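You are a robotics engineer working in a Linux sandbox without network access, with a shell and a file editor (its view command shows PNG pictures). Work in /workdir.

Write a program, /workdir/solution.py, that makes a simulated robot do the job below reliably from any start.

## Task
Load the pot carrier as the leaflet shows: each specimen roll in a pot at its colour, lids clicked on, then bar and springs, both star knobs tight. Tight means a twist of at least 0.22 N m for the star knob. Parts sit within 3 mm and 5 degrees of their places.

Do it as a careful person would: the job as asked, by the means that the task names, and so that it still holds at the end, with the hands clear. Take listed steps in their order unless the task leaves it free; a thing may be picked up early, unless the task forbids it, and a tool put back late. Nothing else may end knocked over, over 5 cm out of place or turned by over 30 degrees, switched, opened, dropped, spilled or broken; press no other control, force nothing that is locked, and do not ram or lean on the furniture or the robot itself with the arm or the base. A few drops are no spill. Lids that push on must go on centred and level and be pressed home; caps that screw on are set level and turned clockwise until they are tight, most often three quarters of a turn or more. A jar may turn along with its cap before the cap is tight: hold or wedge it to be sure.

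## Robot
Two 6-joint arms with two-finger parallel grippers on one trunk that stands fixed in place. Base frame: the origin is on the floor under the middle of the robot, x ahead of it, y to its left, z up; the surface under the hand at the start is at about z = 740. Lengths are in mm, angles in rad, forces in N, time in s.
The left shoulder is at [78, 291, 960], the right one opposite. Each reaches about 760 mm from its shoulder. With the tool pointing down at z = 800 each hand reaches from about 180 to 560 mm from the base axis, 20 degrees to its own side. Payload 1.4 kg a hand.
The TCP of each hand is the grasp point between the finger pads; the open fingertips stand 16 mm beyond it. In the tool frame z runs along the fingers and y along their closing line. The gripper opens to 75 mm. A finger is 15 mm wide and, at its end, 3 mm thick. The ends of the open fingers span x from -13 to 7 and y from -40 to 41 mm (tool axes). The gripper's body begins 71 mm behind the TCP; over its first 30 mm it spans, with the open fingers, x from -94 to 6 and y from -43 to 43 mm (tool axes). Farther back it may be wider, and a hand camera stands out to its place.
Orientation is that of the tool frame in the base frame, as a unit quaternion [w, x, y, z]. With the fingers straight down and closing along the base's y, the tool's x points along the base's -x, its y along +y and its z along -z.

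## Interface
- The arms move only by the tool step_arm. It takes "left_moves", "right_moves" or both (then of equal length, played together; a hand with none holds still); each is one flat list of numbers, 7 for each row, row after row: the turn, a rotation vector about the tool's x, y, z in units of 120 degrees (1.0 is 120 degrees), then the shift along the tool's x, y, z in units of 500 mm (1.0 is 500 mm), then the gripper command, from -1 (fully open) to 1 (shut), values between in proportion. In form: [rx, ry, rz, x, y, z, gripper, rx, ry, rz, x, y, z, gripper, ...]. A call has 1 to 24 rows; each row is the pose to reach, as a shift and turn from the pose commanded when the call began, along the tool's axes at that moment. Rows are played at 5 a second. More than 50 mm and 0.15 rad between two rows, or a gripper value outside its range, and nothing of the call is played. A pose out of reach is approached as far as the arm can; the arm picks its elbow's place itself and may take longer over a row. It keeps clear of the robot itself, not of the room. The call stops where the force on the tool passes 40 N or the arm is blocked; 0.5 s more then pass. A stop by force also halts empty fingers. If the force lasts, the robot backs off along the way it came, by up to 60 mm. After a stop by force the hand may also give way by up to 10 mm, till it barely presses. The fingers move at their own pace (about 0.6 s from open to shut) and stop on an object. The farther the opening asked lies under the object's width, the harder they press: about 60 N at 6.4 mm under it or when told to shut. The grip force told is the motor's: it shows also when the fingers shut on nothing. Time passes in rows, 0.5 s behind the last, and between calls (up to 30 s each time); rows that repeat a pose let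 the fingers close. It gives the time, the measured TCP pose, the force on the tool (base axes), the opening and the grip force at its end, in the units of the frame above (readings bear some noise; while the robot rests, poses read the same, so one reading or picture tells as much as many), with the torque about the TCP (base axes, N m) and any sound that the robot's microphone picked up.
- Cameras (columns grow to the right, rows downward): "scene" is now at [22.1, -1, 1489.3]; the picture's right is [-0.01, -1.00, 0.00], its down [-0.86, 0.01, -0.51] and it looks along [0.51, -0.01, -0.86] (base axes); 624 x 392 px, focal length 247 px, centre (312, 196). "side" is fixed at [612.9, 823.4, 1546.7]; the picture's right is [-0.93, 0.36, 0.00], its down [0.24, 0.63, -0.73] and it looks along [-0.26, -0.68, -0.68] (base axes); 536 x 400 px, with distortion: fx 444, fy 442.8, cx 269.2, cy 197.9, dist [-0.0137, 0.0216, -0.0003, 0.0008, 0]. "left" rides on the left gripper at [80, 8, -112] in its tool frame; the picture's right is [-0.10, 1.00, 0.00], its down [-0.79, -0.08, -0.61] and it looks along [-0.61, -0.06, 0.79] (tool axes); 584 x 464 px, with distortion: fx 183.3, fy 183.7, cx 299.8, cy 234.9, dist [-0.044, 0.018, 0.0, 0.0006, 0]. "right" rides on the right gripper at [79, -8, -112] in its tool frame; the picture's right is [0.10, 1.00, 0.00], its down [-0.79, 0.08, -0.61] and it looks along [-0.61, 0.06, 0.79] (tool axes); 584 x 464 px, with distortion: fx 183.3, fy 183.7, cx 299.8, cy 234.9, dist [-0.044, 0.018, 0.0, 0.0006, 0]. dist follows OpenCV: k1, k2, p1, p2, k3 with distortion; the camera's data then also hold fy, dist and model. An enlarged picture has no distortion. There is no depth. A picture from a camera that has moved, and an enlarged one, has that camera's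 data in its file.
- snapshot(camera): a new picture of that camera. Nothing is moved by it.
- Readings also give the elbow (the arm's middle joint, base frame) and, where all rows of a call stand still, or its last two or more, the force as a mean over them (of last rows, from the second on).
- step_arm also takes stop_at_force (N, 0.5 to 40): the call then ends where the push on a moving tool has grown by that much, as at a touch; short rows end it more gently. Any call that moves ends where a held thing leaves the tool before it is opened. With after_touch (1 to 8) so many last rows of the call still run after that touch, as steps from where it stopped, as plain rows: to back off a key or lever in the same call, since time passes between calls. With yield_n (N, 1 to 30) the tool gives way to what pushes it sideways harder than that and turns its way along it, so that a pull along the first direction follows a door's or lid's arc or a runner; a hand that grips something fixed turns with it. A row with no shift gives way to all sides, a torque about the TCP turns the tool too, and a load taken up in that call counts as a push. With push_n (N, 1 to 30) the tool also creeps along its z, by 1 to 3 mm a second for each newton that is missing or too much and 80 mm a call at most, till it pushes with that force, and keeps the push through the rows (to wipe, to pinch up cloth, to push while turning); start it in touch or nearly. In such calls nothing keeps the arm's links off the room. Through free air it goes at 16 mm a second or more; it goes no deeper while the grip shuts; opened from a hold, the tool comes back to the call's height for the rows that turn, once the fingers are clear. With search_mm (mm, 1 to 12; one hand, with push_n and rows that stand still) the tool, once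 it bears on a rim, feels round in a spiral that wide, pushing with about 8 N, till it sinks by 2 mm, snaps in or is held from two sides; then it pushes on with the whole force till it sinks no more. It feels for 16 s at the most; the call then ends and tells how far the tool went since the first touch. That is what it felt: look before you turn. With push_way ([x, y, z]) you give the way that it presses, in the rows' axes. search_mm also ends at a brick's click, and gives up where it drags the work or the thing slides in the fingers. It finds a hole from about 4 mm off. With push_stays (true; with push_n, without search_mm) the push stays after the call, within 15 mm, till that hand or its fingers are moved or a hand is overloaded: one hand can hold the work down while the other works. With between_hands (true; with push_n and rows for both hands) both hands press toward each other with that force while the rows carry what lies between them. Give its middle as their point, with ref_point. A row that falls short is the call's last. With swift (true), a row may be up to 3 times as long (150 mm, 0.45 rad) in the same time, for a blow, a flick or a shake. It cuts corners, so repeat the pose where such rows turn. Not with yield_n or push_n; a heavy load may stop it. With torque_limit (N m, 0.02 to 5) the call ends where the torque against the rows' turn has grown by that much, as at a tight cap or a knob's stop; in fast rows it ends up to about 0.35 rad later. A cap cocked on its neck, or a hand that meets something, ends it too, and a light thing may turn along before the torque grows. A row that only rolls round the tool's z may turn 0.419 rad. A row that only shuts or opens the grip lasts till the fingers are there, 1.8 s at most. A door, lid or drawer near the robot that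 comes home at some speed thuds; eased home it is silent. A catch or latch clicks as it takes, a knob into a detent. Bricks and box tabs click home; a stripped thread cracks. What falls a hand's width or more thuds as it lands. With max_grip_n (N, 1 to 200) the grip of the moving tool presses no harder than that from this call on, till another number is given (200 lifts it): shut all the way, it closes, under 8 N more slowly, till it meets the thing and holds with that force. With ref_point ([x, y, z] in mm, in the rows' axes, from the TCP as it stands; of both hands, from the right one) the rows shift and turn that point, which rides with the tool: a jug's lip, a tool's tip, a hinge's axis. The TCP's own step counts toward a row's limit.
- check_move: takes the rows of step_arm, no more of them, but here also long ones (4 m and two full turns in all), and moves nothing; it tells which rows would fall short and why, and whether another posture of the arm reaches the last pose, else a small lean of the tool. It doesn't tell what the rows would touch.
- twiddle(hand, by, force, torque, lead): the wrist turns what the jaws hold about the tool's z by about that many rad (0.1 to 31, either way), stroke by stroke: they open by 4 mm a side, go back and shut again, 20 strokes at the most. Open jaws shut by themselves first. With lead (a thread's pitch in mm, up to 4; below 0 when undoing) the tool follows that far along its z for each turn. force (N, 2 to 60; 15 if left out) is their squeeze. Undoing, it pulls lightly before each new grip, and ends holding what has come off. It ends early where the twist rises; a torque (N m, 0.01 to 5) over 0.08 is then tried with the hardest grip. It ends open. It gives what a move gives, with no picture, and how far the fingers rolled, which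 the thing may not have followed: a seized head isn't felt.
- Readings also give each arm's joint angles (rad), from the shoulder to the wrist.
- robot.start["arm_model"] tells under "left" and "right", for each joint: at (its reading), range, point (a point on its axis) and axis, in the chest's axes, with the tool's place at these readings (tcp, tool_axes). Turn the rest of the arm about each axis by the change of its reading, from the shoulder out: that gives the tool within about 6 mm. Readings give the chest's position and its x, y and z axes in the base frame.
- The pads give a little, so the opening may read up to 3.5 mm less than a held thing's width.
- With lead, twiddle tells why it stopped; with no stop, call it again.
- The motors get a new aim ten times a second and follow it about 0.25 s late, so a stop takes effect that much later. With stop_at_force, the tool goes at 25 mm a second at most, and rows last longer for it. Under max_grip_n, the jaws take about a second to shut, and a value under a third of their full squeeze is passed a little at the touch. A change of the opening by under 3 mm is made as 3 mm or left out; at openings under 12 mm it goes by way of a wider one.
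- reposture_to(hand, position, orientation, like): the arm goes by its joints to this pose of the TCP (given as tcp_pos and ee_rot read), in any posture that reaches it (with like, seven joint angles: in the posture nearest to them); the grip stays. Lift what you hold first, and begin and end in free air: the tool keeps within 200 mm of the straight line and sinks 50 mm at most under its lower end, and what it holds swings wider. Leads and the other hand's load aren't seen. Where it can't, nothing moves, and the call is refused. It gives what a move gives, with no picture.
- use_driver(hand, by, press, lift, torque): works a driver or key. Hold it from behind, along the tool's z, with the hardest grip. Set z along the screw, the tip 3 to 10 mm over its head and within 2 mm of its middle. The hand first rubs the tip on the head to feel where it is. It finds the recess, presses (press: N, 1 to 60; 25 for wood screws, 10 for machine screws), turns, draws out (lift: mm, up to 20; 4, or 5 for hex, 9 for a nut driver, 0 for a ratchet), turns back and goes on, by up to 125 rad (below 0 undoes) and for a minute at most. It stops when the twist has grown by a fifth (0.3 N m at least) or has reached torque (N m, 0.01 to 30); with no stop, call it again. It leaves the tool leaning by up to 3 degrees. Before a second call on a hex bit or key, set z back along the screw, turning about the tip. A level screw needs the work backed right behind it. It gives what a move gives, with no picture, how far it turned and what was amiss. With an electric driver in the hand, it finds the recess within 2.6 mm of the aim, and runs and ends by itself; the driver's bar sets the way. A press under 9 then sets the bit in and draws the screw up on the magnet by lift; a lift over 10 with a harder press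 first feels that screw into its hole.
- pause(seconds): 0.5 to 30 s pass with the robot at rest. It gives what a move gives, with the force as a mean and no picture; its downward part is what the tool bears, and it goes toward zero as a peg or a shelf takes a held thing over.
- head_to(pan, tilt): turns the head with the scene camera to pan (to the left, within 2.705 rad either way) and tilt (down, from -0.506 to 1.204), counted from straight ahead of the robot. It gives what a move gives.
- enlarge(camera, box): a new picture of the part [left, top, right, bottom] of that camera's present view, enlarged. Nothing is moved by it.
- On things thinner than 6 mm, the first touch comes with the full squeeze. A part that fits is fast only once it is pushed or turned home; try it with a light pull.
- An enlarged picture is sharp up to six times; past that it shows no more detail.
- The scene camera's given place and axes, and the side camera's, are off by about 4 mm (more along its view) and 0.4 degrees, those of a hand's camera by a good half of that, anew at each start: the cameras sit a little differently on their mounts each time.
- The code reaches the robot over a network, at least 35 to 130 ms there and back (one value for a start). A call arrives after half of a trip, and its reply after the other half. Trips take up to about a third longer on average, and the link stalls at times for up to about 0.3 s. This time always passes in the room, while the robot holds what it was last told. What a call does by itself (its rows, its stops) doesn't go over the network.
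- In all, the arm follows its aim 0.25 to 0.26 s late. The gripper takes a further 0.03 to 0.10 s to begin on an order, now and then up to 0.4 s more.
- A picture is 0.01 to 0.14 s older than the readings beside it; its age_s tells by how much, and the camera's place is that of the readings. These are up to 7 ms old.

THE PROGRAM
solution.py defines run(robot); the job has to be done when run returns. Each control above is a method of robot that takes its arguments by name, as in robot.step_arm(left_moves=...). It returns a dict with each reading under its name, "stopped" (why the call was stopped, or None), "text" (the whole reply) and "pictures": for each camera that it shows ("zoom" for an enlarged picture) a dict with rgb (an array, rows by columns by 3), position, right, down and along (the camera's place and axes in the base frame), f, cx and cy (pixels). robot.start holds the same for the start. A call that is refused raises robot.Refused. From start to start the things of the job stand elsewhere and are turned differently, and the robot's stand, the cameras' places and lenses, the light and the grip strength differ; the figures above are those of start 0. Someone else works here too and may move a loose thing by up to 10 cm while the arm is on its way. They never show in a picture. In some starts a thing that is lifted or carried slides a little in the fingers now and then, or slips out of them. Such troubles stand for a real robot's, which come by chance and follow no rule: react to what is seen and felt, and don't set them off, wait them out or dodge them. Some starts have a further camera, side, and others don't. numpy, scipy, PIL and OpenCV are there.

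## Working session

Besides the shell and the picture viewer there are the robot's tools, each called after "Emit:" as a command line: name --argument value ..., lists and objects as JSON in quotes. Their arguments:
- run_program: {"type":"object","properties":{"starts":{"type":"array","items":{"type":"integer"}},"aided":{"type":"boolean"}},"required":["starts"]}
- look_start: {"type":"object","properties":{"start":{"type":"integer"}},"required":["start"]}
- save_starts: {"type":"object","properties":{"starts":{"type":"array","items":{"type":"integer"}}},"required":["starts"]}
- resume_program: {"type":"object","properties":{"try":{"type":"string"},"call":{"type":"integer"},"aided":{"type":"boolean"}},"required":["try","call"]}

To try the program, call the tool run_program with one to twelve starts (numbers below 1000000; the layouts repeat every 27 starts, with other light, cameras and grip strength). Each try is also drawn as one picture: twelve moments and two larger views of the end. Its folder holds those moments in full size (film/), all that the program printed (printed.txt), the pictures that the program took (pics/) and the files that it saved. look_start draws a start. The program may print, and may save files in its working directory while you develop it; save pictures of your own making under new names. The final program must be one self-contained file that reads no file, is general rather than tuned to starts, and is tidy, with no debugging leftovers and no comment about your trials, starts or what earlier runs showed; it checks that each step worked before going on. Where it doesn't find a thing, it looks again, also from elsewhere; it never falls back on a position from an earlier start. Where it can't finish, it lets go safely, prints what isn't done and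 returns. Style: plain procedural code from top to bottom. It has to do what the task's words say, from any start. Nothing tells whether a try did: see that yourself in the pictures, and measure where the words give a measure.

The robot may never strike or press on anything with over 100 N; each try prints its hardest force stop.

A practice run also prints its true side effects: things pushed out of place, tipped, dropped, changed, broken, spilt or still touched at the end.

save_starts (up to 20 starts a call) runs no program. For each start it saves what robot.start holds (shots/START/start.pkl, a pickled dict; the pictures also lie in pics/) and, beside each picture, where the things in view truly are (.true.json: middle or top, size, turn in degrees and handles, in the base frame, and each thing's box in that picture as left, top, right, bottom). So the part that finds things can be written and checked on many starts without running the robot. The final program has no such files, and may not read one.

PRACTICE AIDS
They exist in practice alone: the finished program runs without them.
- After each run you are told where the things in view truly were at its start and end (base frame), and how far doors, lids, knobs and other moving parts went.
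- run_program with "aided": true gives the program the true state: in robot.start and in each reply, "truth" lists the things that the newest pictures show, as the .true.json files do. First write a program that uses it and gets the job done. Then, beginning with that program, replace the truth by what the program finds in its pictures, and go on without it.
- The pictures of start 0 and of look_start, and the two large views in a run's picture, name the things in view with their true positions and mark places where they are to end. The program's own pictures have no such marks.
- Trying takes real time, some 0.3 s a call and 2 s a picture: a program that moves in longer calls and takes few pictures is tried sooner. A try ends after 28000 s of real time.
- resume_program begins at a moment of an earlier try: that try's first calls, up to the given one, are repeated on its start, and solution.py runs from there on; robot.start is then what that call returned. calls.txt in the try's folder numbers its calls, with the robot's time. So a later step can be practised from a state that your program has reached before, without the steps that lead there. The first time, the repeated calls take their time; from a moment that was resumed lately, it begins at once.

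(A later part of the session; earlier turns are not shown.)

```bash
cd /workdir && ls && wc -l src/*.py dev/*.py && df -h . | tail -1 && nproc && free -g
```

```text
build.py
dev
lay.py
m.png
m0.png
m1.png
m2.png
mk.sh
pics
runs
shots
solution.py
src
src_ctx3
start0
   139 src/a_geometry.py
    93 src/b_models.py
   391 src/c_estimate.py
   176 src/d_search.py
   287 src/e_plan.py
   204 src/f_motion.py
    93 src/g_survey.py
   211 src/h_handle.py
   245 src/i_job.py
     9 dev/ba2.py
    18 dev/barr.py
    19 dev/cars.py
    11 dev/clut.py
    51 dev/debug.py
    17 dev/det.py
    25 dev/exp1.py
    44 dev/exp2.py
    29 dev/exp3.py
    20 dev/exp4.py
    24 dev/exp5.py
    27 dev/exp6.py
    44 dev/exp_base.py
    45 dev/fing.py
    29 dev/fitk.py
    36 dev/fitk2.py
    10 dev/fv.py
    30 dev/geo0.py
     9 dev/geo1.py
    69 dev/geo2.py
    20 dev/gview.py
    16 dev/gview2.py
    15 dev/hub.py
    17 dev/k0.py
    53 dev/kin.py
    11 dev/knoblog.py
    32 dev/lay2.py
    50 dev/lib.py
    10 dev/mont.py
    11 dev/plan2.py
    32 dev/plantest.py
    33 dev/poses.py
   104 dev/sfm.py
     3 dev/v1.py
    19 dev/v2.py
     8 dev/v3.py
    12 dev/v4.py
  2851 total
/dev/vda        252G  5.5G   76G   7% /
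2
               total        used        free      shared  buff/cache   available
Mem:               3           0           3           0           0           3
Swap:              0           0           0
```

```bash
cd /workdir && cat src/a_geometry.py src/b_models.py
```

```text
import itertools

import cv2
import numpy as np
from scipy.spatial.transform import Rotation

cv2.setNumThreads(1)


def require(condition, trouble):
    """Break off the present step unless a condition holds."""
    if not condition:
        raise RuntimeError(trouble)


# ----------------------------------------------------------------------------
# Frames and arm kinematics (mm, rad)
# ----------------------------------------------------------------------------

SIDE = {"left": 1, "right": -1}
TABLE = 740.0
UP = np.array([0.0, 0.0, 1.0])
POINT_DOWN = np.diag([-1.0, 1.0, -1.0])
LINKS = np.array([[20, 0, 0], [0, 0, 264], [245, 0, 60], [0, 0, -74.07], [0, 0, 0], [-44, 0, -166.23]])
JOINT_AXES = (2, 1, 1, 1, 0, 2)
JOINT_LOW = np.array([-2.5, -1.536, -1.536, -3.107, -1.536, -2.059])
JOINT_HIGH = np.array([2.5, 2.059, 1.483, -0.035, 1.536, 2.059])


def turn(axis, angle):
    c, s = np.cos(angle), np.sin(angle)
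    if axis == 0:
        return np.array([[1, 0, 0], [0, c, -s], [0, s, c]])
    if axis == 1:
        return np.array([[c, 0, s], [0, 1, 0], [-s, 0, c]])
    return np.array([[c, -s, 0], [s, c, 0], [0, 0, 1]])


def pose(rotation=np.eye(3), position=(0, 0, 0)):
    result = np.eye(4)
    result[:3, :3], result[:3, 3] = rotation, position
    return result


def shift(x=0.0, y=0.0, z=0.0):
    return pose(position=(x, y, z))


def inverse(frame):
    return pose(frame[:3, :3].T, -frame[:3, :3].T @ frame[:3, 3])


def apply(frame, points):
    return np.asarray(points, float) @ frame[:3, :3].T + frame[:3, 3]


def unit(vector):
    return vector / (np.linalg.norm(vector, axis=-1, keepdims=True) + 1e-12)


def rotation_of(vector):
    return cv2.Rodrigues(np.array(vector, float))[0]


def vector_of(rotation):
    return Rotation.from_matrix(rotation).as_rotvec()


def small_pose(values):
    return pose(rotation_of(values[3:]), values[:3])


def wrap(angle):
    return (angle + np.pi) % (2 * np.pi) - np.pi


def shoulder(hand):
    return np.array([60.0, 300.0 * SIDE[hand], 960.0])


def bearing(hand, point):
    """Direction in which the arm has to swing to point at a place."""
    return np.arctan2(point[1] - shoulder(hand)[1], point[0] - shoulder(hand)[0])


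def chain(hand, q):
    """Tool pose, and a point on and the direction of each joint's axis."""
    point, rotation, points, axes = shoulder(hand), np.eye(3), [], []
    for angle, axis, link in zip(q, JOINT_AXES, LINKS):
        points.append(point)
        axes.append(rotation[:, axis])
        rotation = rotation @ turn(axis, angle)
        point = point + rotation @ link
    return pose(rotation @ POINT_DOWN, point), np.array(points), np.array(axes)


def forward(hand, q):
    return chain(hand, q)[0]


def solve_joints(hand, tool):
    """Joint angles for a tool pose, or None where the arm is too short."""
    rotation = tool[:3, :3] @ POINT_DOWN
    wrist = tool[:3, 3] - rotation @ LINKS[5] - shoulder(hand)
    yaw = np.arctan2(wrist[1], wrist[0])
    local = turn(2, -yaw) @ rotation
    pitch = np.arctan2(local[0, 2], local[2, 2])
    reach = turn(2, -yaw) @ wrist - turn(1, pitch) @ LINKS[3] - LINKS[0]
    upper, lower = LINKS[1, 2], np.hypot(LINKS[2, 0], LINKS[2, 2])
    cosine = (reach @ reach - upper**2 - lower**2) / (2 * upper * lower)
    if abs(cosine) > 1:
        return None
    bend = np.arccos(cosine)
    lift = np.arctan2(reach[0], reach[2]) - np.arctan2(lower * np.sin(bend), upper + lower * np.cos(bend))
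    elbow = bend - np.arctan2(LINKS[2, 0], LINKS[2, 2])
    swing = -np.arcsin(np.clip(local[1, 2], -1, 1))
    return np.array([yaw, lift, elbow, pitch - lift - elbow, swing, np.arctan2(local[1, 0], local[1, 1])])


def joint_room(q):
    """Angle left before the nearest joint stop; negative beyond it."""
    return -1.0 if q is None else float(np.min(np.minimum(q - JOINT_LOW, JOINT_HIGH - q)))


def hand_pose(position, yaw, lean=0.0, cant=0.0):
    """Tool pointing down, leaning about its closing line towards yaw, canted about the line it faces along."""
    return pose(turn(2, yaw) @ turn(0, cant) @ turn(1, -lean) @ POINT_DOWN, position)


def gravity_torques(tool, points, axes, load):
    """Torque (N m) that the links' weight and a load (kg) put on each joint."""
    centres = np.array([(points[1] + points[2]) / 2, (points[2] + points[3]) / 2, points[3], points[4],
                        apply(tool, [-34, 0, -96]), tool[:3, 3]])
    masses = np.array([1.2, 1.0, 0.35, 0.35, 0.75, load])
    carried = masses * (np.array([1, 2, 3, 4, 5, 5]) >= np.arange(6)[:, None])
    lever = carried @ centres - carried.sum(1)[:, None] * points
    return 9.81e-3 * (axes[:, 1] * lever[:, 0] - axes[:, 0] * lever[:, 1])


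# ----------------------------------------------------------------------------
# Shapes of the parts and of the gripper
# ----------------------------------------------------------------------------

COLOURS = ("red", "yellow", "green", "blue")
PLATE_TOP, RING_TOP, POST_SHOULDER, POST_TOP = 12.0, 30.0, 98.0, 144.0
ROLL_SEAT, LID_SEAT = 4.0, 71.0  # over the pot's foot
BAR_SEAT, SPRING_SEAT, KNOB_SEAT, THREAD_START = 99.0, 113.0, 133.5, 139.0  # over the bench
RING_X = (-108.0, -36.0, 36.0, 108.0)
POST_X = (-165.0, 165.0)
LABEL_Y = -42.0
SIZE = {  # radius, height
    "pot": (23.0, 80.0), "roll": (15.4, 63.0), "lid": (27.0, 16.0),
    "spring": (8.6, 20.0), "knob": (17.5, 25.0), "bar": (14.0, 14.0),
}
HAND_CAMERA = {}


def circle(radius, z, x=0.0, y=0.0, count=48):
    angles = np.arange(count) * 2 * np.pi / count
    return np.c_[x + radius * np.cos(angles), y + radius * np.sin(angles), np.full(count, float(z))]


def lathe(profile, x=0.0, y=0.0):
    return np.vstack([circle(radius, z, x, y) for radius, z in profile])


def block(xs, ys, zs):
    return np.array(list(itertools.product(xs, ys, zs)), float)


def shape(points, channel, sign=1, error=0.15, covers=()):
    """A convex outline; sign tells if the channel is higher inside (1), or may be higher on either side (0)."""
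    return {"points": points, "channel": channel, "sign": sign, "error": error, "covers": covers}


def shapes_of(kind, colours):
    """The outlines by which a part is seen, in its own frame; the first is the one that it is searched by."""
    if kind == "carrier":
        labels = [block((x - 20, x + 20), (LABEL_Y - 7, LABEL_Y + 7), [PLATE_TOP + 0.1]) for x in RING_X]
        post = [(4, POST_SHOULDER), (4, POST_TOP - 1.3), (2.7, POST_TOP)]
        return ([shape(label, colour) for label, colour in zip(labels, colours)]
                + [shape(circle(4.35, 14, x, y), "dark", 1, 0.3) for x in (-172, 172) for y in (-41, 28)]
                + [shape(circle(radius, 29.7, x), "dark", 0, 0.3) for x in RING_X for radius in (25.2, 28.8)]
                + [shape(lathe(post, x), "dark", 0, 0.2) for x in POST_X])
    if kind == "fingertips":
        tip = np.array([[5.4, 37.45, 16], [6.1, 40.2, 15.9], [-7.1, 37.65, 16.8], [-31.3, 38.5, -10], [1.3, 47.3, 0]])
        return [shape(tip * [1, side, 1], "dark") for side in (-1, 1)]
    if kind == "bar":
        return ([shape(block((-182, 182), (-14, 14), (0, 14)), "red")]
                + [shape(circle(5, 14, x), "dark") for x in POST_X])
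    if kind == "pot":
        return [shape(circle(20.2, 79.3), "dark"), shape(lathe([(22.3, 0), (22.9, 0.7), (22.9, 79.3), (22.3, 80)]), "dark", 0, 0.3)]
    if kind == "lid":
        return [shape(lathe([(27, 0.7), (27, 14.6), (25.8, 16)]), "teal")]
    if kind == "roll":
        return [shape(lathe([(15.6, 0), (15.6, 63)]), "pale " + colours[0], 1, 0.6)]
    if kind == "spring":
        return [shape(lathe([(8.6, 1.6), (8.6, 18.4)]), "yellow", 1, 0.3)]
    return [shape(lathe([(15.6, 12.3), (16.8, 13.8), (16.8, 23.7), (15.7, 25)]), "dark", 1, 0.8),
            shape(lathe([(10.05, 0), (10.05, 12)]), "dark", covers=solids_of(kind)[1:])]


def solids_of(kind):
    """Upright cylinders (x, y, radius, bottom, top) and boxes (low corner, high corner) that fill a part."""
    if kind == "carrier":
        return ([(x, 0, 29, PLATE_TOP, RING_TOP) for x in RING_X]
                + [(x, 0, 7, PLATE_TOP, POST_SHOULDER) for x in POST_X]
                + [(x, 0, 4, POST_SHOULDER, POST_TOP) for x in POST_X] + [((-185, -55, 0), (185, 38, PLATE_TOP))])
    if kind == "fingertips":
        return []
    if kind == "bar":
        return [((-182, -14, 0), (182, 14, 14))]
    if kind == "knob":
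        return [(0, 0, 10, 0, 12), (0, 0, 18, 12, 25)]
    return [(0, 0, SIZE[kind][0], 0, SIZE[kind][1])]


# Sections of a finger: tool z, least and greatest tool x, thickness.
FINGER = np.array([[16, -7, 6, 3], [0, -22, 6, 9], [-10, -31, 7, 14], [-30, -47, 7, 21],
                   [-42, -62, 7, 23], [-50, -94, 7, 24], [-66, -94, 7, 24]], float)


def gripper_pieces(opening):
    """Convex pieces of the fingers and the gripper's body, in the tool frame."""
    pieces = [block((-94, 6), (-44, 44), (-86, -60)), lathe([(30, -80), (30, -200)], -44)]
    for side in (-1, 1):
        sections = [block((low, high), (side * opening / 2, side * (opening / 2 + thick)), [z])
                    for z, low, high, thick in FINGER]
        pieces += [np.vstack(pair) for pair in zip(sections, sections[1:])]
    return pieces
```

```bash
cd /workdir && cat src/c_estimate.py
```

```text
# ----------------------------------------------------------------------------
# What is known: one Kalman filter over the arms' errors, the cameras' mounts
# and the pose of every part
# ----------------------------------------------------------------------------

FLEX = np.radians([0, 0.04, 0.05, 0.33, 0.8, 0])  # rad per N m of gravity torque
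PLAY = np.radians([0.11, 0.06, 0.06, 0.07, 0.13, 0.09])
ON_TABLE = np.array([1, 1, 0, 0, 0, 0.0])

belief = {}  # mean, covariance and the named slots in them
arms = {}  # per hand: motor angles, opening, load and the pose last commanded
things = {}  # per part: kind, the frame it hangs on, its nominal pose there, its shapes


def start_belief():
    belief.update(mean=np.zeros(0), cov=np.zeros((0, 0)), slots={})
    things.clear()
    set_slot("scene", [3, 3, 6, 0.007, 0.007, 0.007])
    for hand in SIDE:
        set_slot((hand, "offset"), np.radians([1, 1, 1, 2, 2, 2.5]))
        set_slot((hand, "flex"), np.radians([0, 0.02, 0.04, 0.12, 0.3, 0]))
        set_slot((hand, "play"), PLAY)
        set_slot((hand, "mount"), [2, 2, 3.5, 0.004, 0.004, 0.004])


def set_slot(name, sigmas):
    """Start six values afresh at zero, with these spreads and tied to nothing."""
    if name not in belief["slots"]:
        size = len(belief["mean"])
        belief["slots"][name] = slice(size, size + 6)
        belief["mean"] = np.pad(belief["mean"], (0, 6))
        belief["cov"] = np.pad(belief["cov"], (0, 6))
    slot = belief["slots"][name]
    belief["mean"][slot] = belief["cov"][slot] = belief["cov"][:, slot] = 0
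    belief["cov"][slot, slot] = np.diag(np.square(sigmas))


def loosen(name, sigmas):
    slot = belief["slots"][name]
    belief["cov"][slot, slot] += np.diag(np.square(sigmas))


def value(name):
    return belief["mean"][belief["slots"][name]]


def joint_errors(hand, q):
    """True minus read joint angles, and the gravity torques behind the flex."""
    torques = gravity_torques(*chain(hand, q), arms[hand]["load"])
    return value((hand, "offset")) + (FLEX + value((hand, "flex"))) * torques, torques


def attach(parent, parent_rate, nominal, name):
    """A frame that hangs on another by the six values of a slot, and its twist per unit of the belief."""
    frame = parent @ nominal @ small_pose(value(name))
    axes, rate = frame[:3, :3], parent_rate.copy()
    slot = belief["slots"][name]
    rate[:3, slot] += np.hstack([(parent @ nominal)[:3, :3], np.cross(frame[:3, 3], axes.T).T])
    rate[3:, slot.start + 3:slot.stop] += axes
    return frame, rate


def frame_of(name):
    """Believed pose of the base (None), a tool or a part, and its twist per unit of the belief."""
    rate = np.zeros((6, len(belief["mean"])))
    if name is None:
        return np.eye(4), rate
    if name in things:
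        return attach(*frame_of(things[name]["parent"]), things[name]["nominal"], name)
    errors, torques = joint_errors(name, arms[name]["q"])
    tool, points, axes = chain(name, arms[name]["q"] + errors + value((name, "play")))
    screws = np.hstack([np.cross(points, axes), axes]).T
    rate[:, belief["slots"][name, "offset"]] = rate[:, belief["slots"][name, "play"]] = screws
    rate[:, belief["slots"][name, "flex"]] = screws * torques
    return tool, rate


def where(name):
    if name in things:
        return where(things[name]["parent"]) @ things[name]["nominal"] @ small_pose(value(name))
    return np.eye(4) if name is None else frame_of(name)[0]


def camera_frame(view):
    if view["camera"] in SIDE:
        return attach(*frame_of(view["camera"]), HAND_CAMERA[view["camera"]], (view["camera"], "mount"))
    return attach(*frame_of(None), view["pose"], "scene")


def put(name, parent, nominal, sigmas):
    """Believe a part to be at this pose in its parent's frame."""
    things[name].update(parent=parent, nominal=nominal)
    set_slot(name, sigmas)


def add_thing(name, kind, nominal, sigmas, colours=()):
    things[name] = {"kind": kind, "colours": colours, "shapes": shapes_of(kind, colours), "solids": solids_of(kind)}
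    put(name, None, nominal, sigmas)


def note_joints(hand, q):
    """Take in new motor angles; what was learnt about the joints' play fades as they turn."""
    travel, slot = np.abs(q - arms[hand]["q"]), belief["slots"][hand, "play"]
    kept = np.exp(-travel / 0.15)
    belief["mean"][slot] *= kept
    belief["cov"][slot] *= kept[:, None]
    belief["cov"][:, slot] *= kept
    loosen((hand, "play"), np.sqrt((1 - kept**2) * PLAY**2 + np.minimum(travel / 2, 0.4 * PLAY) ** 2 * kept**2))
    arms[hand]["q"] = q


def correct(prior, information, pull):
    """Set the belief to the prior corrected by a measurement, linearised at the present mean."""
    mean, cov = prior
    posterior = np.linalg.solve(np.eye(len(mean)) + cov @ information, cov)
    belief["cov"] = (posterior + posterior.T) / 2
    belief["mean"] = mean + belief["cov"] @ (pull + information @ (belief["mean"] - mean))


# ----------------------------------------------------------------------------
# Pictures: outlines of the known shapes are fitted to colour edges
# ----------------------------------------------------------------------------

SIZE_ERROR = 0.3  # mm by which a whole outline may look too large or too small


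def make_view(camera, picture):
    """A picture with its lens, scaled so that the grey bench reads 1 in each colour."""
    rgb = picture["rgb"].astype(np.float32)
    sample = rgb[::4, ::4].reshape(-1, 3) + 1
    sample = sample[sample.mean(1) > 0.55 * np.percentile(sample.mean(1), 80)]
    grey = np.ones(3)
    for spread in (0.3, 0.15, 0.08):
        scaled = sample / grey
        plain = np.ptp(scaled, axis=1) < spread * scaled.mean(1)
        grey = np.median(sample[plain], 0) if plain.sum() > 50 else grey
    axes = np.array([picture["right"], picture["down"], picture["along"]]).T
    return {"camera": camera, "rgb": rgb / (grey if grey.max() > 1 else 128).astype(np.float32), "channels": {},
            "pose": pose(Rotation.from_matrix(axes).as_matrix(), picture["position"]),
            "focal": np.array([picture["f"], picture.get("fy", picture["f"])]),
            "centre": np.array([picture["cx"], picture["cy"]]) - 0.5,
            "dist": np.array(picture.get("dist", np.zeros(5)), float), "size": np.array(rgb.shape[1::-1])}


def channel(view, name):
    """How strongly each pixel shows a colour, darkness or any pattern; about 0 on the bench."""
    if name not in view["channels"]:
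        red, green, blue = cv2.split(cv2.GaussianBlur(view["rgb"], (0, 0), 0.6))
        light, window = (red + green + blue) / 3, np.ones((5, 5))
        chroma = {"red": lambda: red - np.maximum(green, blue),
                  "yellow": lambda: np.minimum(red, green) - blue,
                  "green": lambda: 1.5 * (green - np.maximum(red, blue)),
                  "blue": lambda: 1.3 * (blue - np.maximum(red, green)),
                  "teal": lambda: 1.3 * (np.minimum(green, blue) - red)}
        if name in chroma:
            image = np.clip(chroma[name]() / (0.4 + 0.6 * light), 0, 0.9)
        elif name == "dark":
            image = 1 - light
        elif name == "busy":
            image = np.maximum(1 - (cv2.erode(light, window) + 0.1) / (cv2.dilate(light, window) + 0.1),
                               np.ptp([red, green, blue], axis=0) / (light + 0.2))
        else:
            image = np.clip(3 * channel(view, name.removeprefix("pale ")) - 0.1, 0, 0.4)
        view["channels"][name] = image
    return view["channels"][name]


def to_pixels(view, local):
    """Pixels of points given in the camera's frame."""
    flat = local[..., :2] / np.maximum(local[..., 2:], 1.0)
    k1, k2, p1, p2, k3 = view["dist"]
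    x, y = flat[..., 0], flat[..., 1]
    r2 = np.minimum(x * x + y * y, 5.0)
    radial = 1 + r2 * (k1 + r2 * (k2 + r2 * k3))
    bent = np.stack([x * radial + 2 * p1 * x * y + p2 * (r2 + 2 * x * x),
                     y * radial + p1 * (r2 + 2 * y * y) + 2 * p2 * x * y], -1)
    return bent * view["focal"] + view["centre"]


def on_level(view, camera, pixels, z):
    """Where the rays through these pixels meet a level plane; NaN for rays that miss it."""
    lens = np.array([[view["focal"][0], 0, view["centre"][0]], [0, view["focal"][1], view["centre"][1]], [0, 0, 1]])
    flat = cv2.undistortPoints(np.array(pixels, float).reshape(-1, 1, 2), lens, view["dist"]).reshape(-1, 2)
    rays = np.c_[flat, np.ones(len(flat))] @ camera[:3, :3].T
    length = (z - camera[2, 3]) / np.minimum(rays[:, 2], -1e-6)
    return camera[:3, 3] + rays * np.where((rays[:, 2] < -0.1) & (length > 0), length, np.nan)[:, None]


def sample_at(image, pixels):
    grid = np.asarray(pixels, np.float32).reshape(-1, pixels.shape[-2], 2)
    return cv2.remap(image, grid, None, cv2.INTER_LINEAR, borderMode=cv2.BORDER_REPLICATE).reshape(pixels.shape[:-1])


def in_picture(view, pixels, margin=3):
    return np.all((pixels > margin) & (pixels < view["size"] - 1 - margin), -1)


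def outline(view, camera, points):
    """Samples along the outline of convex points: their places, pixels, outward normals and pixel gradients."""
    local = apply(inverse(camera), points)
    if local[:, 2].min() < 15:
        return None
    order = cv2.convexHull((1000 * local[:, :2] / local[:, 2:]).astype(np.float32), returnPoints=False).ravel()
    corners = local[np.r_[order, order[0]]]
    run = np.r_[0, np.cumsum(np.linalg.norm(np.diff(corners[:, :2] / corners[:, 2:], axis=0), axis=1))] * view["focal"][0]
    if run[-1] < 14 or len(order) < 3:
        return None
    count = int(np.clip(run[-1] / 4, 16, 110))
    marks = (np.arange(count) + 0.5) * run[-1] / count
    index = np.searchsorted(run, marks) - 1
    share = ((marks - run[index]) / (run[index + 1] - run[index]))[:, None]
    near, far = (1 - share) / corners[index, 2:], share / corners[index + 1, 2:]
    local = (near * corners[index] + far * corners[index + 1]) / (near + far)
    pixels = to_pixels(view, local)
    slopes = (to_pixels(view, local[:, None] + 0.01 * np.eye(3)) - pixels[:, None]) / 0.01
    along = unit(np.einsum("ni,nij->nj", corners[index + 1] - corners[index], slopes))
    normals = np.c_[along[:, 1], -along[:, 0]]
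    return {"places": apply(camera, local), "pixels": pixels, "normals": normals, "depth": local[:, 2],
            "slopes": camera[:3, :3] @ slopes}


def ray_hits(solid, origin, targets, swell):
    """Whether the stretches from origin to each target pass through a solid (all in the solid's frame)."""
    rays = targets - origin
    rays = np.where(np.abs(rays) < 1e-9, 1e-9, rays)
    if len(solid) == 2:
        low, high = (np.array(solid[0]) - swell - origin) / rays, (np.array(solid[1]) + swell - origin) / rays
        enter, leave = np.minimum(low, high).max(1), np.maximum(low, high).min(1)
    else:
        x, y, radius, bottom, top = solid
        offset, square = origin[:2] - (x, y), np.sum(rays[:, :2] ** 2, 1)
        middle = -(rays[:, :2] @ offset) / square
        half = middle**2 - (offset @ offset - (radius + swell) ** 2) / square
        half = np.sqrt(np.maximum(half, 0)) - (half < 0)
        low, high = (bottom - origin[2]) / rays[:, 2], (top + swell - origin[2]) / rays[:, 2]
        enter, leave = np.maximum(middle - half, np.minimum(low, high)), np.minimum(middle + half, np.maximum(low, high))
    return (enter < leave) & (leave > 0) & ((1 - enter) * np.linalg.norm(rays, axis=1) > 3 * swell + 2)


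def paint(mask, view, local):
    """Fill the outline of convex points, given in the camera's frame."""
    local = local[local[:, 2] > 5]
    if len(local) > 2:
        cv2.fillConvexPoly(mask, cv2.convexHull(np.clip(to_pixels(view, local), -3000, 3000).astype(np.int32)), 1)


def robot_mask(view):
    """Pixels in which the robot's own hands or arms may hide the bench."""
    if "mask" in view:
        return view["mask"]
    camera, mask = camera_frame(view)[0], np.zeros(view["size"][::-1], np.uint8)
    for hand in SIDE:
        tool = inverse(camera) @ where(hand)
        for piece in gripper_pieces(arms[hand]["opening"]):
            paint(mask, view, apply(tool, piece))
        if hand != view["camera"]:
            points = chain(hand, arms[hand]["q"])[1]
            joints = apply(inverse(camera), [points[0] - 120 * UP, *points[1:5], apply(where(hand), HAND_CAMERA[hand][:3, 3])])
            for start, end, radius in zip(joints, joints[1:], (55, 58, 52, 70, 26)):
                if min(start[2], end[2]) > 60:
                    paint(mask, view, np.vstack([circle(radius, 0, count=12) + joint for joint in (start, end)]))
    reach = int(2 + view["focal"][0] * 0.012)
    view["mask"] = cv2.dilate(mask, cv2.getStructuringElement(cv2.MORPH_ELLIPSE, (2 * reach + 1,) * 2))
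    return view["mask"]


def visible_outlines(view, names):
    """The outlines of these parts as they should appear, without the samples that something hides."""
    camera, camera_rate = camera_frame(view)
    found = []
    for name in names:
        frame, rate = frame_of(name)
        for form in things[name]["shapes"]:
            line = outline(view, camera, apply(frame, form["points"]))
            if line is not None and in_picture(view, line["pixels"]).sum() > 4:
                line["pixels"] -= 0.5 * form["sign"] * line["normals"]  # blur makes a dark or coloured patch look smaller
                for cover in form["covers"]:
                    line["depth"][ray_hits(cover, apply(inverse(frame), camera[:3, 3]), apply(inverse(frame), line["places"]), 0.5)] = 0
                found.append({**line, "thing": name, "shape": form, "rate": rate - camera_rate, "total": len(line["depth"])})
    if not found:
        return found
    places, pixels, depth = (np.concatenate([line[key] for line in found]) for key in ("places", "pixels", "depth"))
    owners = np.concatenate([[line["thing"]] * line["total"] for line in found])
    seen = in_picture(view, pixels) & (depth > 45) & (sample_at(robot_mask(view), pixels) == 0)
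    for name in things:
        frame, check = where(name), np.flatnonzero(seen if name == "carrier" else seen & (owners != name))
        origin, targets = apply(inverse(frame), camera[:3, 3]), apply(inverse(frame), places[check])
        for solid in things[name]["solids"]:
            seen[check[ray_hits(solid, origin, targets, -0.8 if name == "carrier" else 1.0)]] = False
    for line, keep in zip(found, np.split(seen, np.cumsum([line["total"] for line in found])[:-1])):
        for key in ("places", "pixels", "normals", "depth", "slopes"):
            line[key] = line[key][keep]
    return [line for line in found if len(line["depth"]) > 4]


def twist_rows(places, gradients):
    return np.c_[gradients, np.cross(places, gradients)]


def blur_of(view, line):
    """Half the width (px) over which an edge of this outline is judged."""
    return float(np.clip(line["shape"]["error"] * view["focal"][0] / line["depth"].mean(), 1.0, 4.0))


def contrast(view, line, moves):
    """How well an outline, moved by each of these pixel offsets, parts its colour from the surroundings."""
    image, step = channel(view, line["shape"]["channel"]), (0.7 + blur_of(view, line)) * line["normals"]
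    pixels = line["pixels"] + moves[:, None]
    return np.clip(sample_at(image, pixels - step) - sample_at(image, pixels + step), -0.1, 0.35).mean(1) / 0.35


def best_move(view, line, spread):
    """The pixel offset at which an outline fits best, within a covariance, and its score."""
    reach = np.minimum(3.5 * np.sqrt(np.diag(spread)), 110)
    step = max(1.0, reach.max() / 30)
    moves = np.stack(np.meshgrid(*[np.arange(-r, r + step, step) for r in reach]), -1).reshape(-1, 2)
    distance = np.einsum("ni,ij,nj->n", moves, np.linalg.inv(spread), moves)
    moves, distance = moves[distance < 13], distance[distance < 13]
    scores = contrast(view, line, moves)
    best = np.argmax(scores - 0.012 * distance)
    return moves[best], scores[best]


def align_roughly(view, names):
    """Find whole outlines one by one, each narrowing the search for the next."""
    mean = belief["mean"].copy()
    lines = [line for line in visible_outlines(view, names) if line["shape"]["sign"] > 0 and len(line["depth"]) > 0.45 * line["total"]]
    for line in sorted(lines, key=lambda line: (line["shape"]["channel"] == "dark", line["thing"] != "carrier", line["depth"].mean())):
        rows = twist_rows(np.tile(line["places"].mean(0), (2, 1)), line["slopes"].mean(0).T) @ line["rate"]
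        noise = np.eye(2) * (1.0 + 0.01 * np.ptp(line["pixels"], axis=0).max() + blur_of(view, line)) ** 2
        spread = rows @ belief["cov"] @ rows.T + noise
        if np.trace(spread) < 2 * np.trace(noise) or np.trace(spread) > 2 * 70**2:
            continue
        move, score = best_move(view, {**line, "pixels": line["pixels"] + rows @ (belief["mean"] - mean)}, spread)
        if score > 0.4:
            gain = belief["cov"] @ rows.T @ np.linalg.inv(spread)
            belief["mean"] = belief["mean"] + gain @ move
            belief["cov"] = belief["cov"] - gain @ rows @ belief["cov"]


def find_edges(view, line, reach):
    """Offset along each normal to the best edge within reach (px), and that edge's strength."""
    half = blur_of(view, line)
    steps = np.arange(-int(2 * (reach.max() + half)) - 2, int(2 * (reach.max() + half)) + 3) / 2
    image, along = channel(view, line["shape"]["channel"]), line["normals"][:, ::-1] * [-1, 1]
    pixels = line["pixels"][:, None] + steps[:, None] * line["normals"][:, None]
    profile = np.mean([sample_at(image, pixels + side * along[:, None]) for side in (-1, 0, 1)], 0)
    gap = int(round(2 * half))
    drop = profile[:, :-2 * gap] - profile[:, 2 * gap:]
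    drop = cv2.blur(drop, (2 * (gap // 2) - 1, 1))
    drop, steps = (drop * line["shape"]["sign"] if line["shape"]["sign"] else np.abs(drop)), steps[gap:-gap]
    left, middle, right = drop[:, :-2], drop[:, 1:-1], drop[:, 2:]
    peaks = (middle >= left) & (middle > right) & (np.abs(steps[1:-1]) <= reach[:, None])
    worth = np.where(peaks, middle * np.exp(-1.2 * (steps[1:-1] / reach[:, None]) ** 2), -1)
    pick = np.arange(len(drop)), worth.argmax(1)
    fine = (left[pick] - right[pick]) / np.minimum(left[pick] - 2 * middle[pick] + right[pick], -1e-6) / 4
    return steps[1:-1][pick[1]] + np.clip(fine, -0.25, 0.25), np.where(worth[pick] > 0, middle[pick], 0)


def fit_view(view, names, rounds=4):
    """Correct the belief by one picture; returns per part the share of its outline in view and of that found."""
    prior = belief["mean"].copy(), belief["cov"].copy()
    align_roughly(view, names)
    for number in range(rounds):
        lines = visible_outlines(view, names)
        information, pull = np.zeros_like(belief["cov"]), np.zeros_like(belief["mean"])
        for line in lines:
            rows = twist_rows(line["places"], np.einsum("nij,nj->ni", line["slopes"], line["normals"]))
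            noise = np.hypot(0.3, line["shape"]["error"] * view["focal"][0] / line["depth"])
            spread = np.sqrt(np.einsum("ni,ij,nj->n", rows, line["rate"] @ belief["cov"] @ line["rate"].T, rows) + 1e-9)
            slack = np.minimum(np.hypot(spread, noise) + 1.0 * 0.4**number, 12)
            line["offset"], strength = find_edges(view, line, 3 * slack + 0.5)
            faint = 0.12 if line["shape"]["sign"] else 0.05
            line["good"] = (strength > faint) & (np.abs(line["offset"]) < 2.5 * noise + 0.7)
            weights = (strength > faint) / (1 + (line["offset"] / (1.5 * slack)) ** 2) ** 2 / noise**2 * 6 / line["total"]
            line["weights"] = weights = weights * ((strength > faint).mean() > 0.35) * (line["shape"]["sign"] != 0 or number > 0)
            size_weight = (line["depth"].mean() / view["focal"][0] / SIZE_ERROR) ** 2
            rows_apart = rows - weights @ rows / (weights.sum() + size_weight)
            information += line["rate"].T @ (rows_apart.T * weights @ rows) @ line["rate"]
            pull += line["rate"].T @ (rows_apart.T @ (weights * line["offset"]))
        correct(prior, information, pull)
    view["lines"] = lines
    support = {}
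    for name in names:
        own = [line for line in lines if line["thing"] == name and line["shape"]["sign"]]
        own = own if name == "carrier" else [line for line in own if line["shape"] is things[name]["shapes"][0]]
        seen = sum(len(line["good"]) for line in own)
        support[name] = (seen / max(sum(line["total"] for line in own), 1), sum(line["good"].sum() for line in own) / max(seen, 1))
    return support
```

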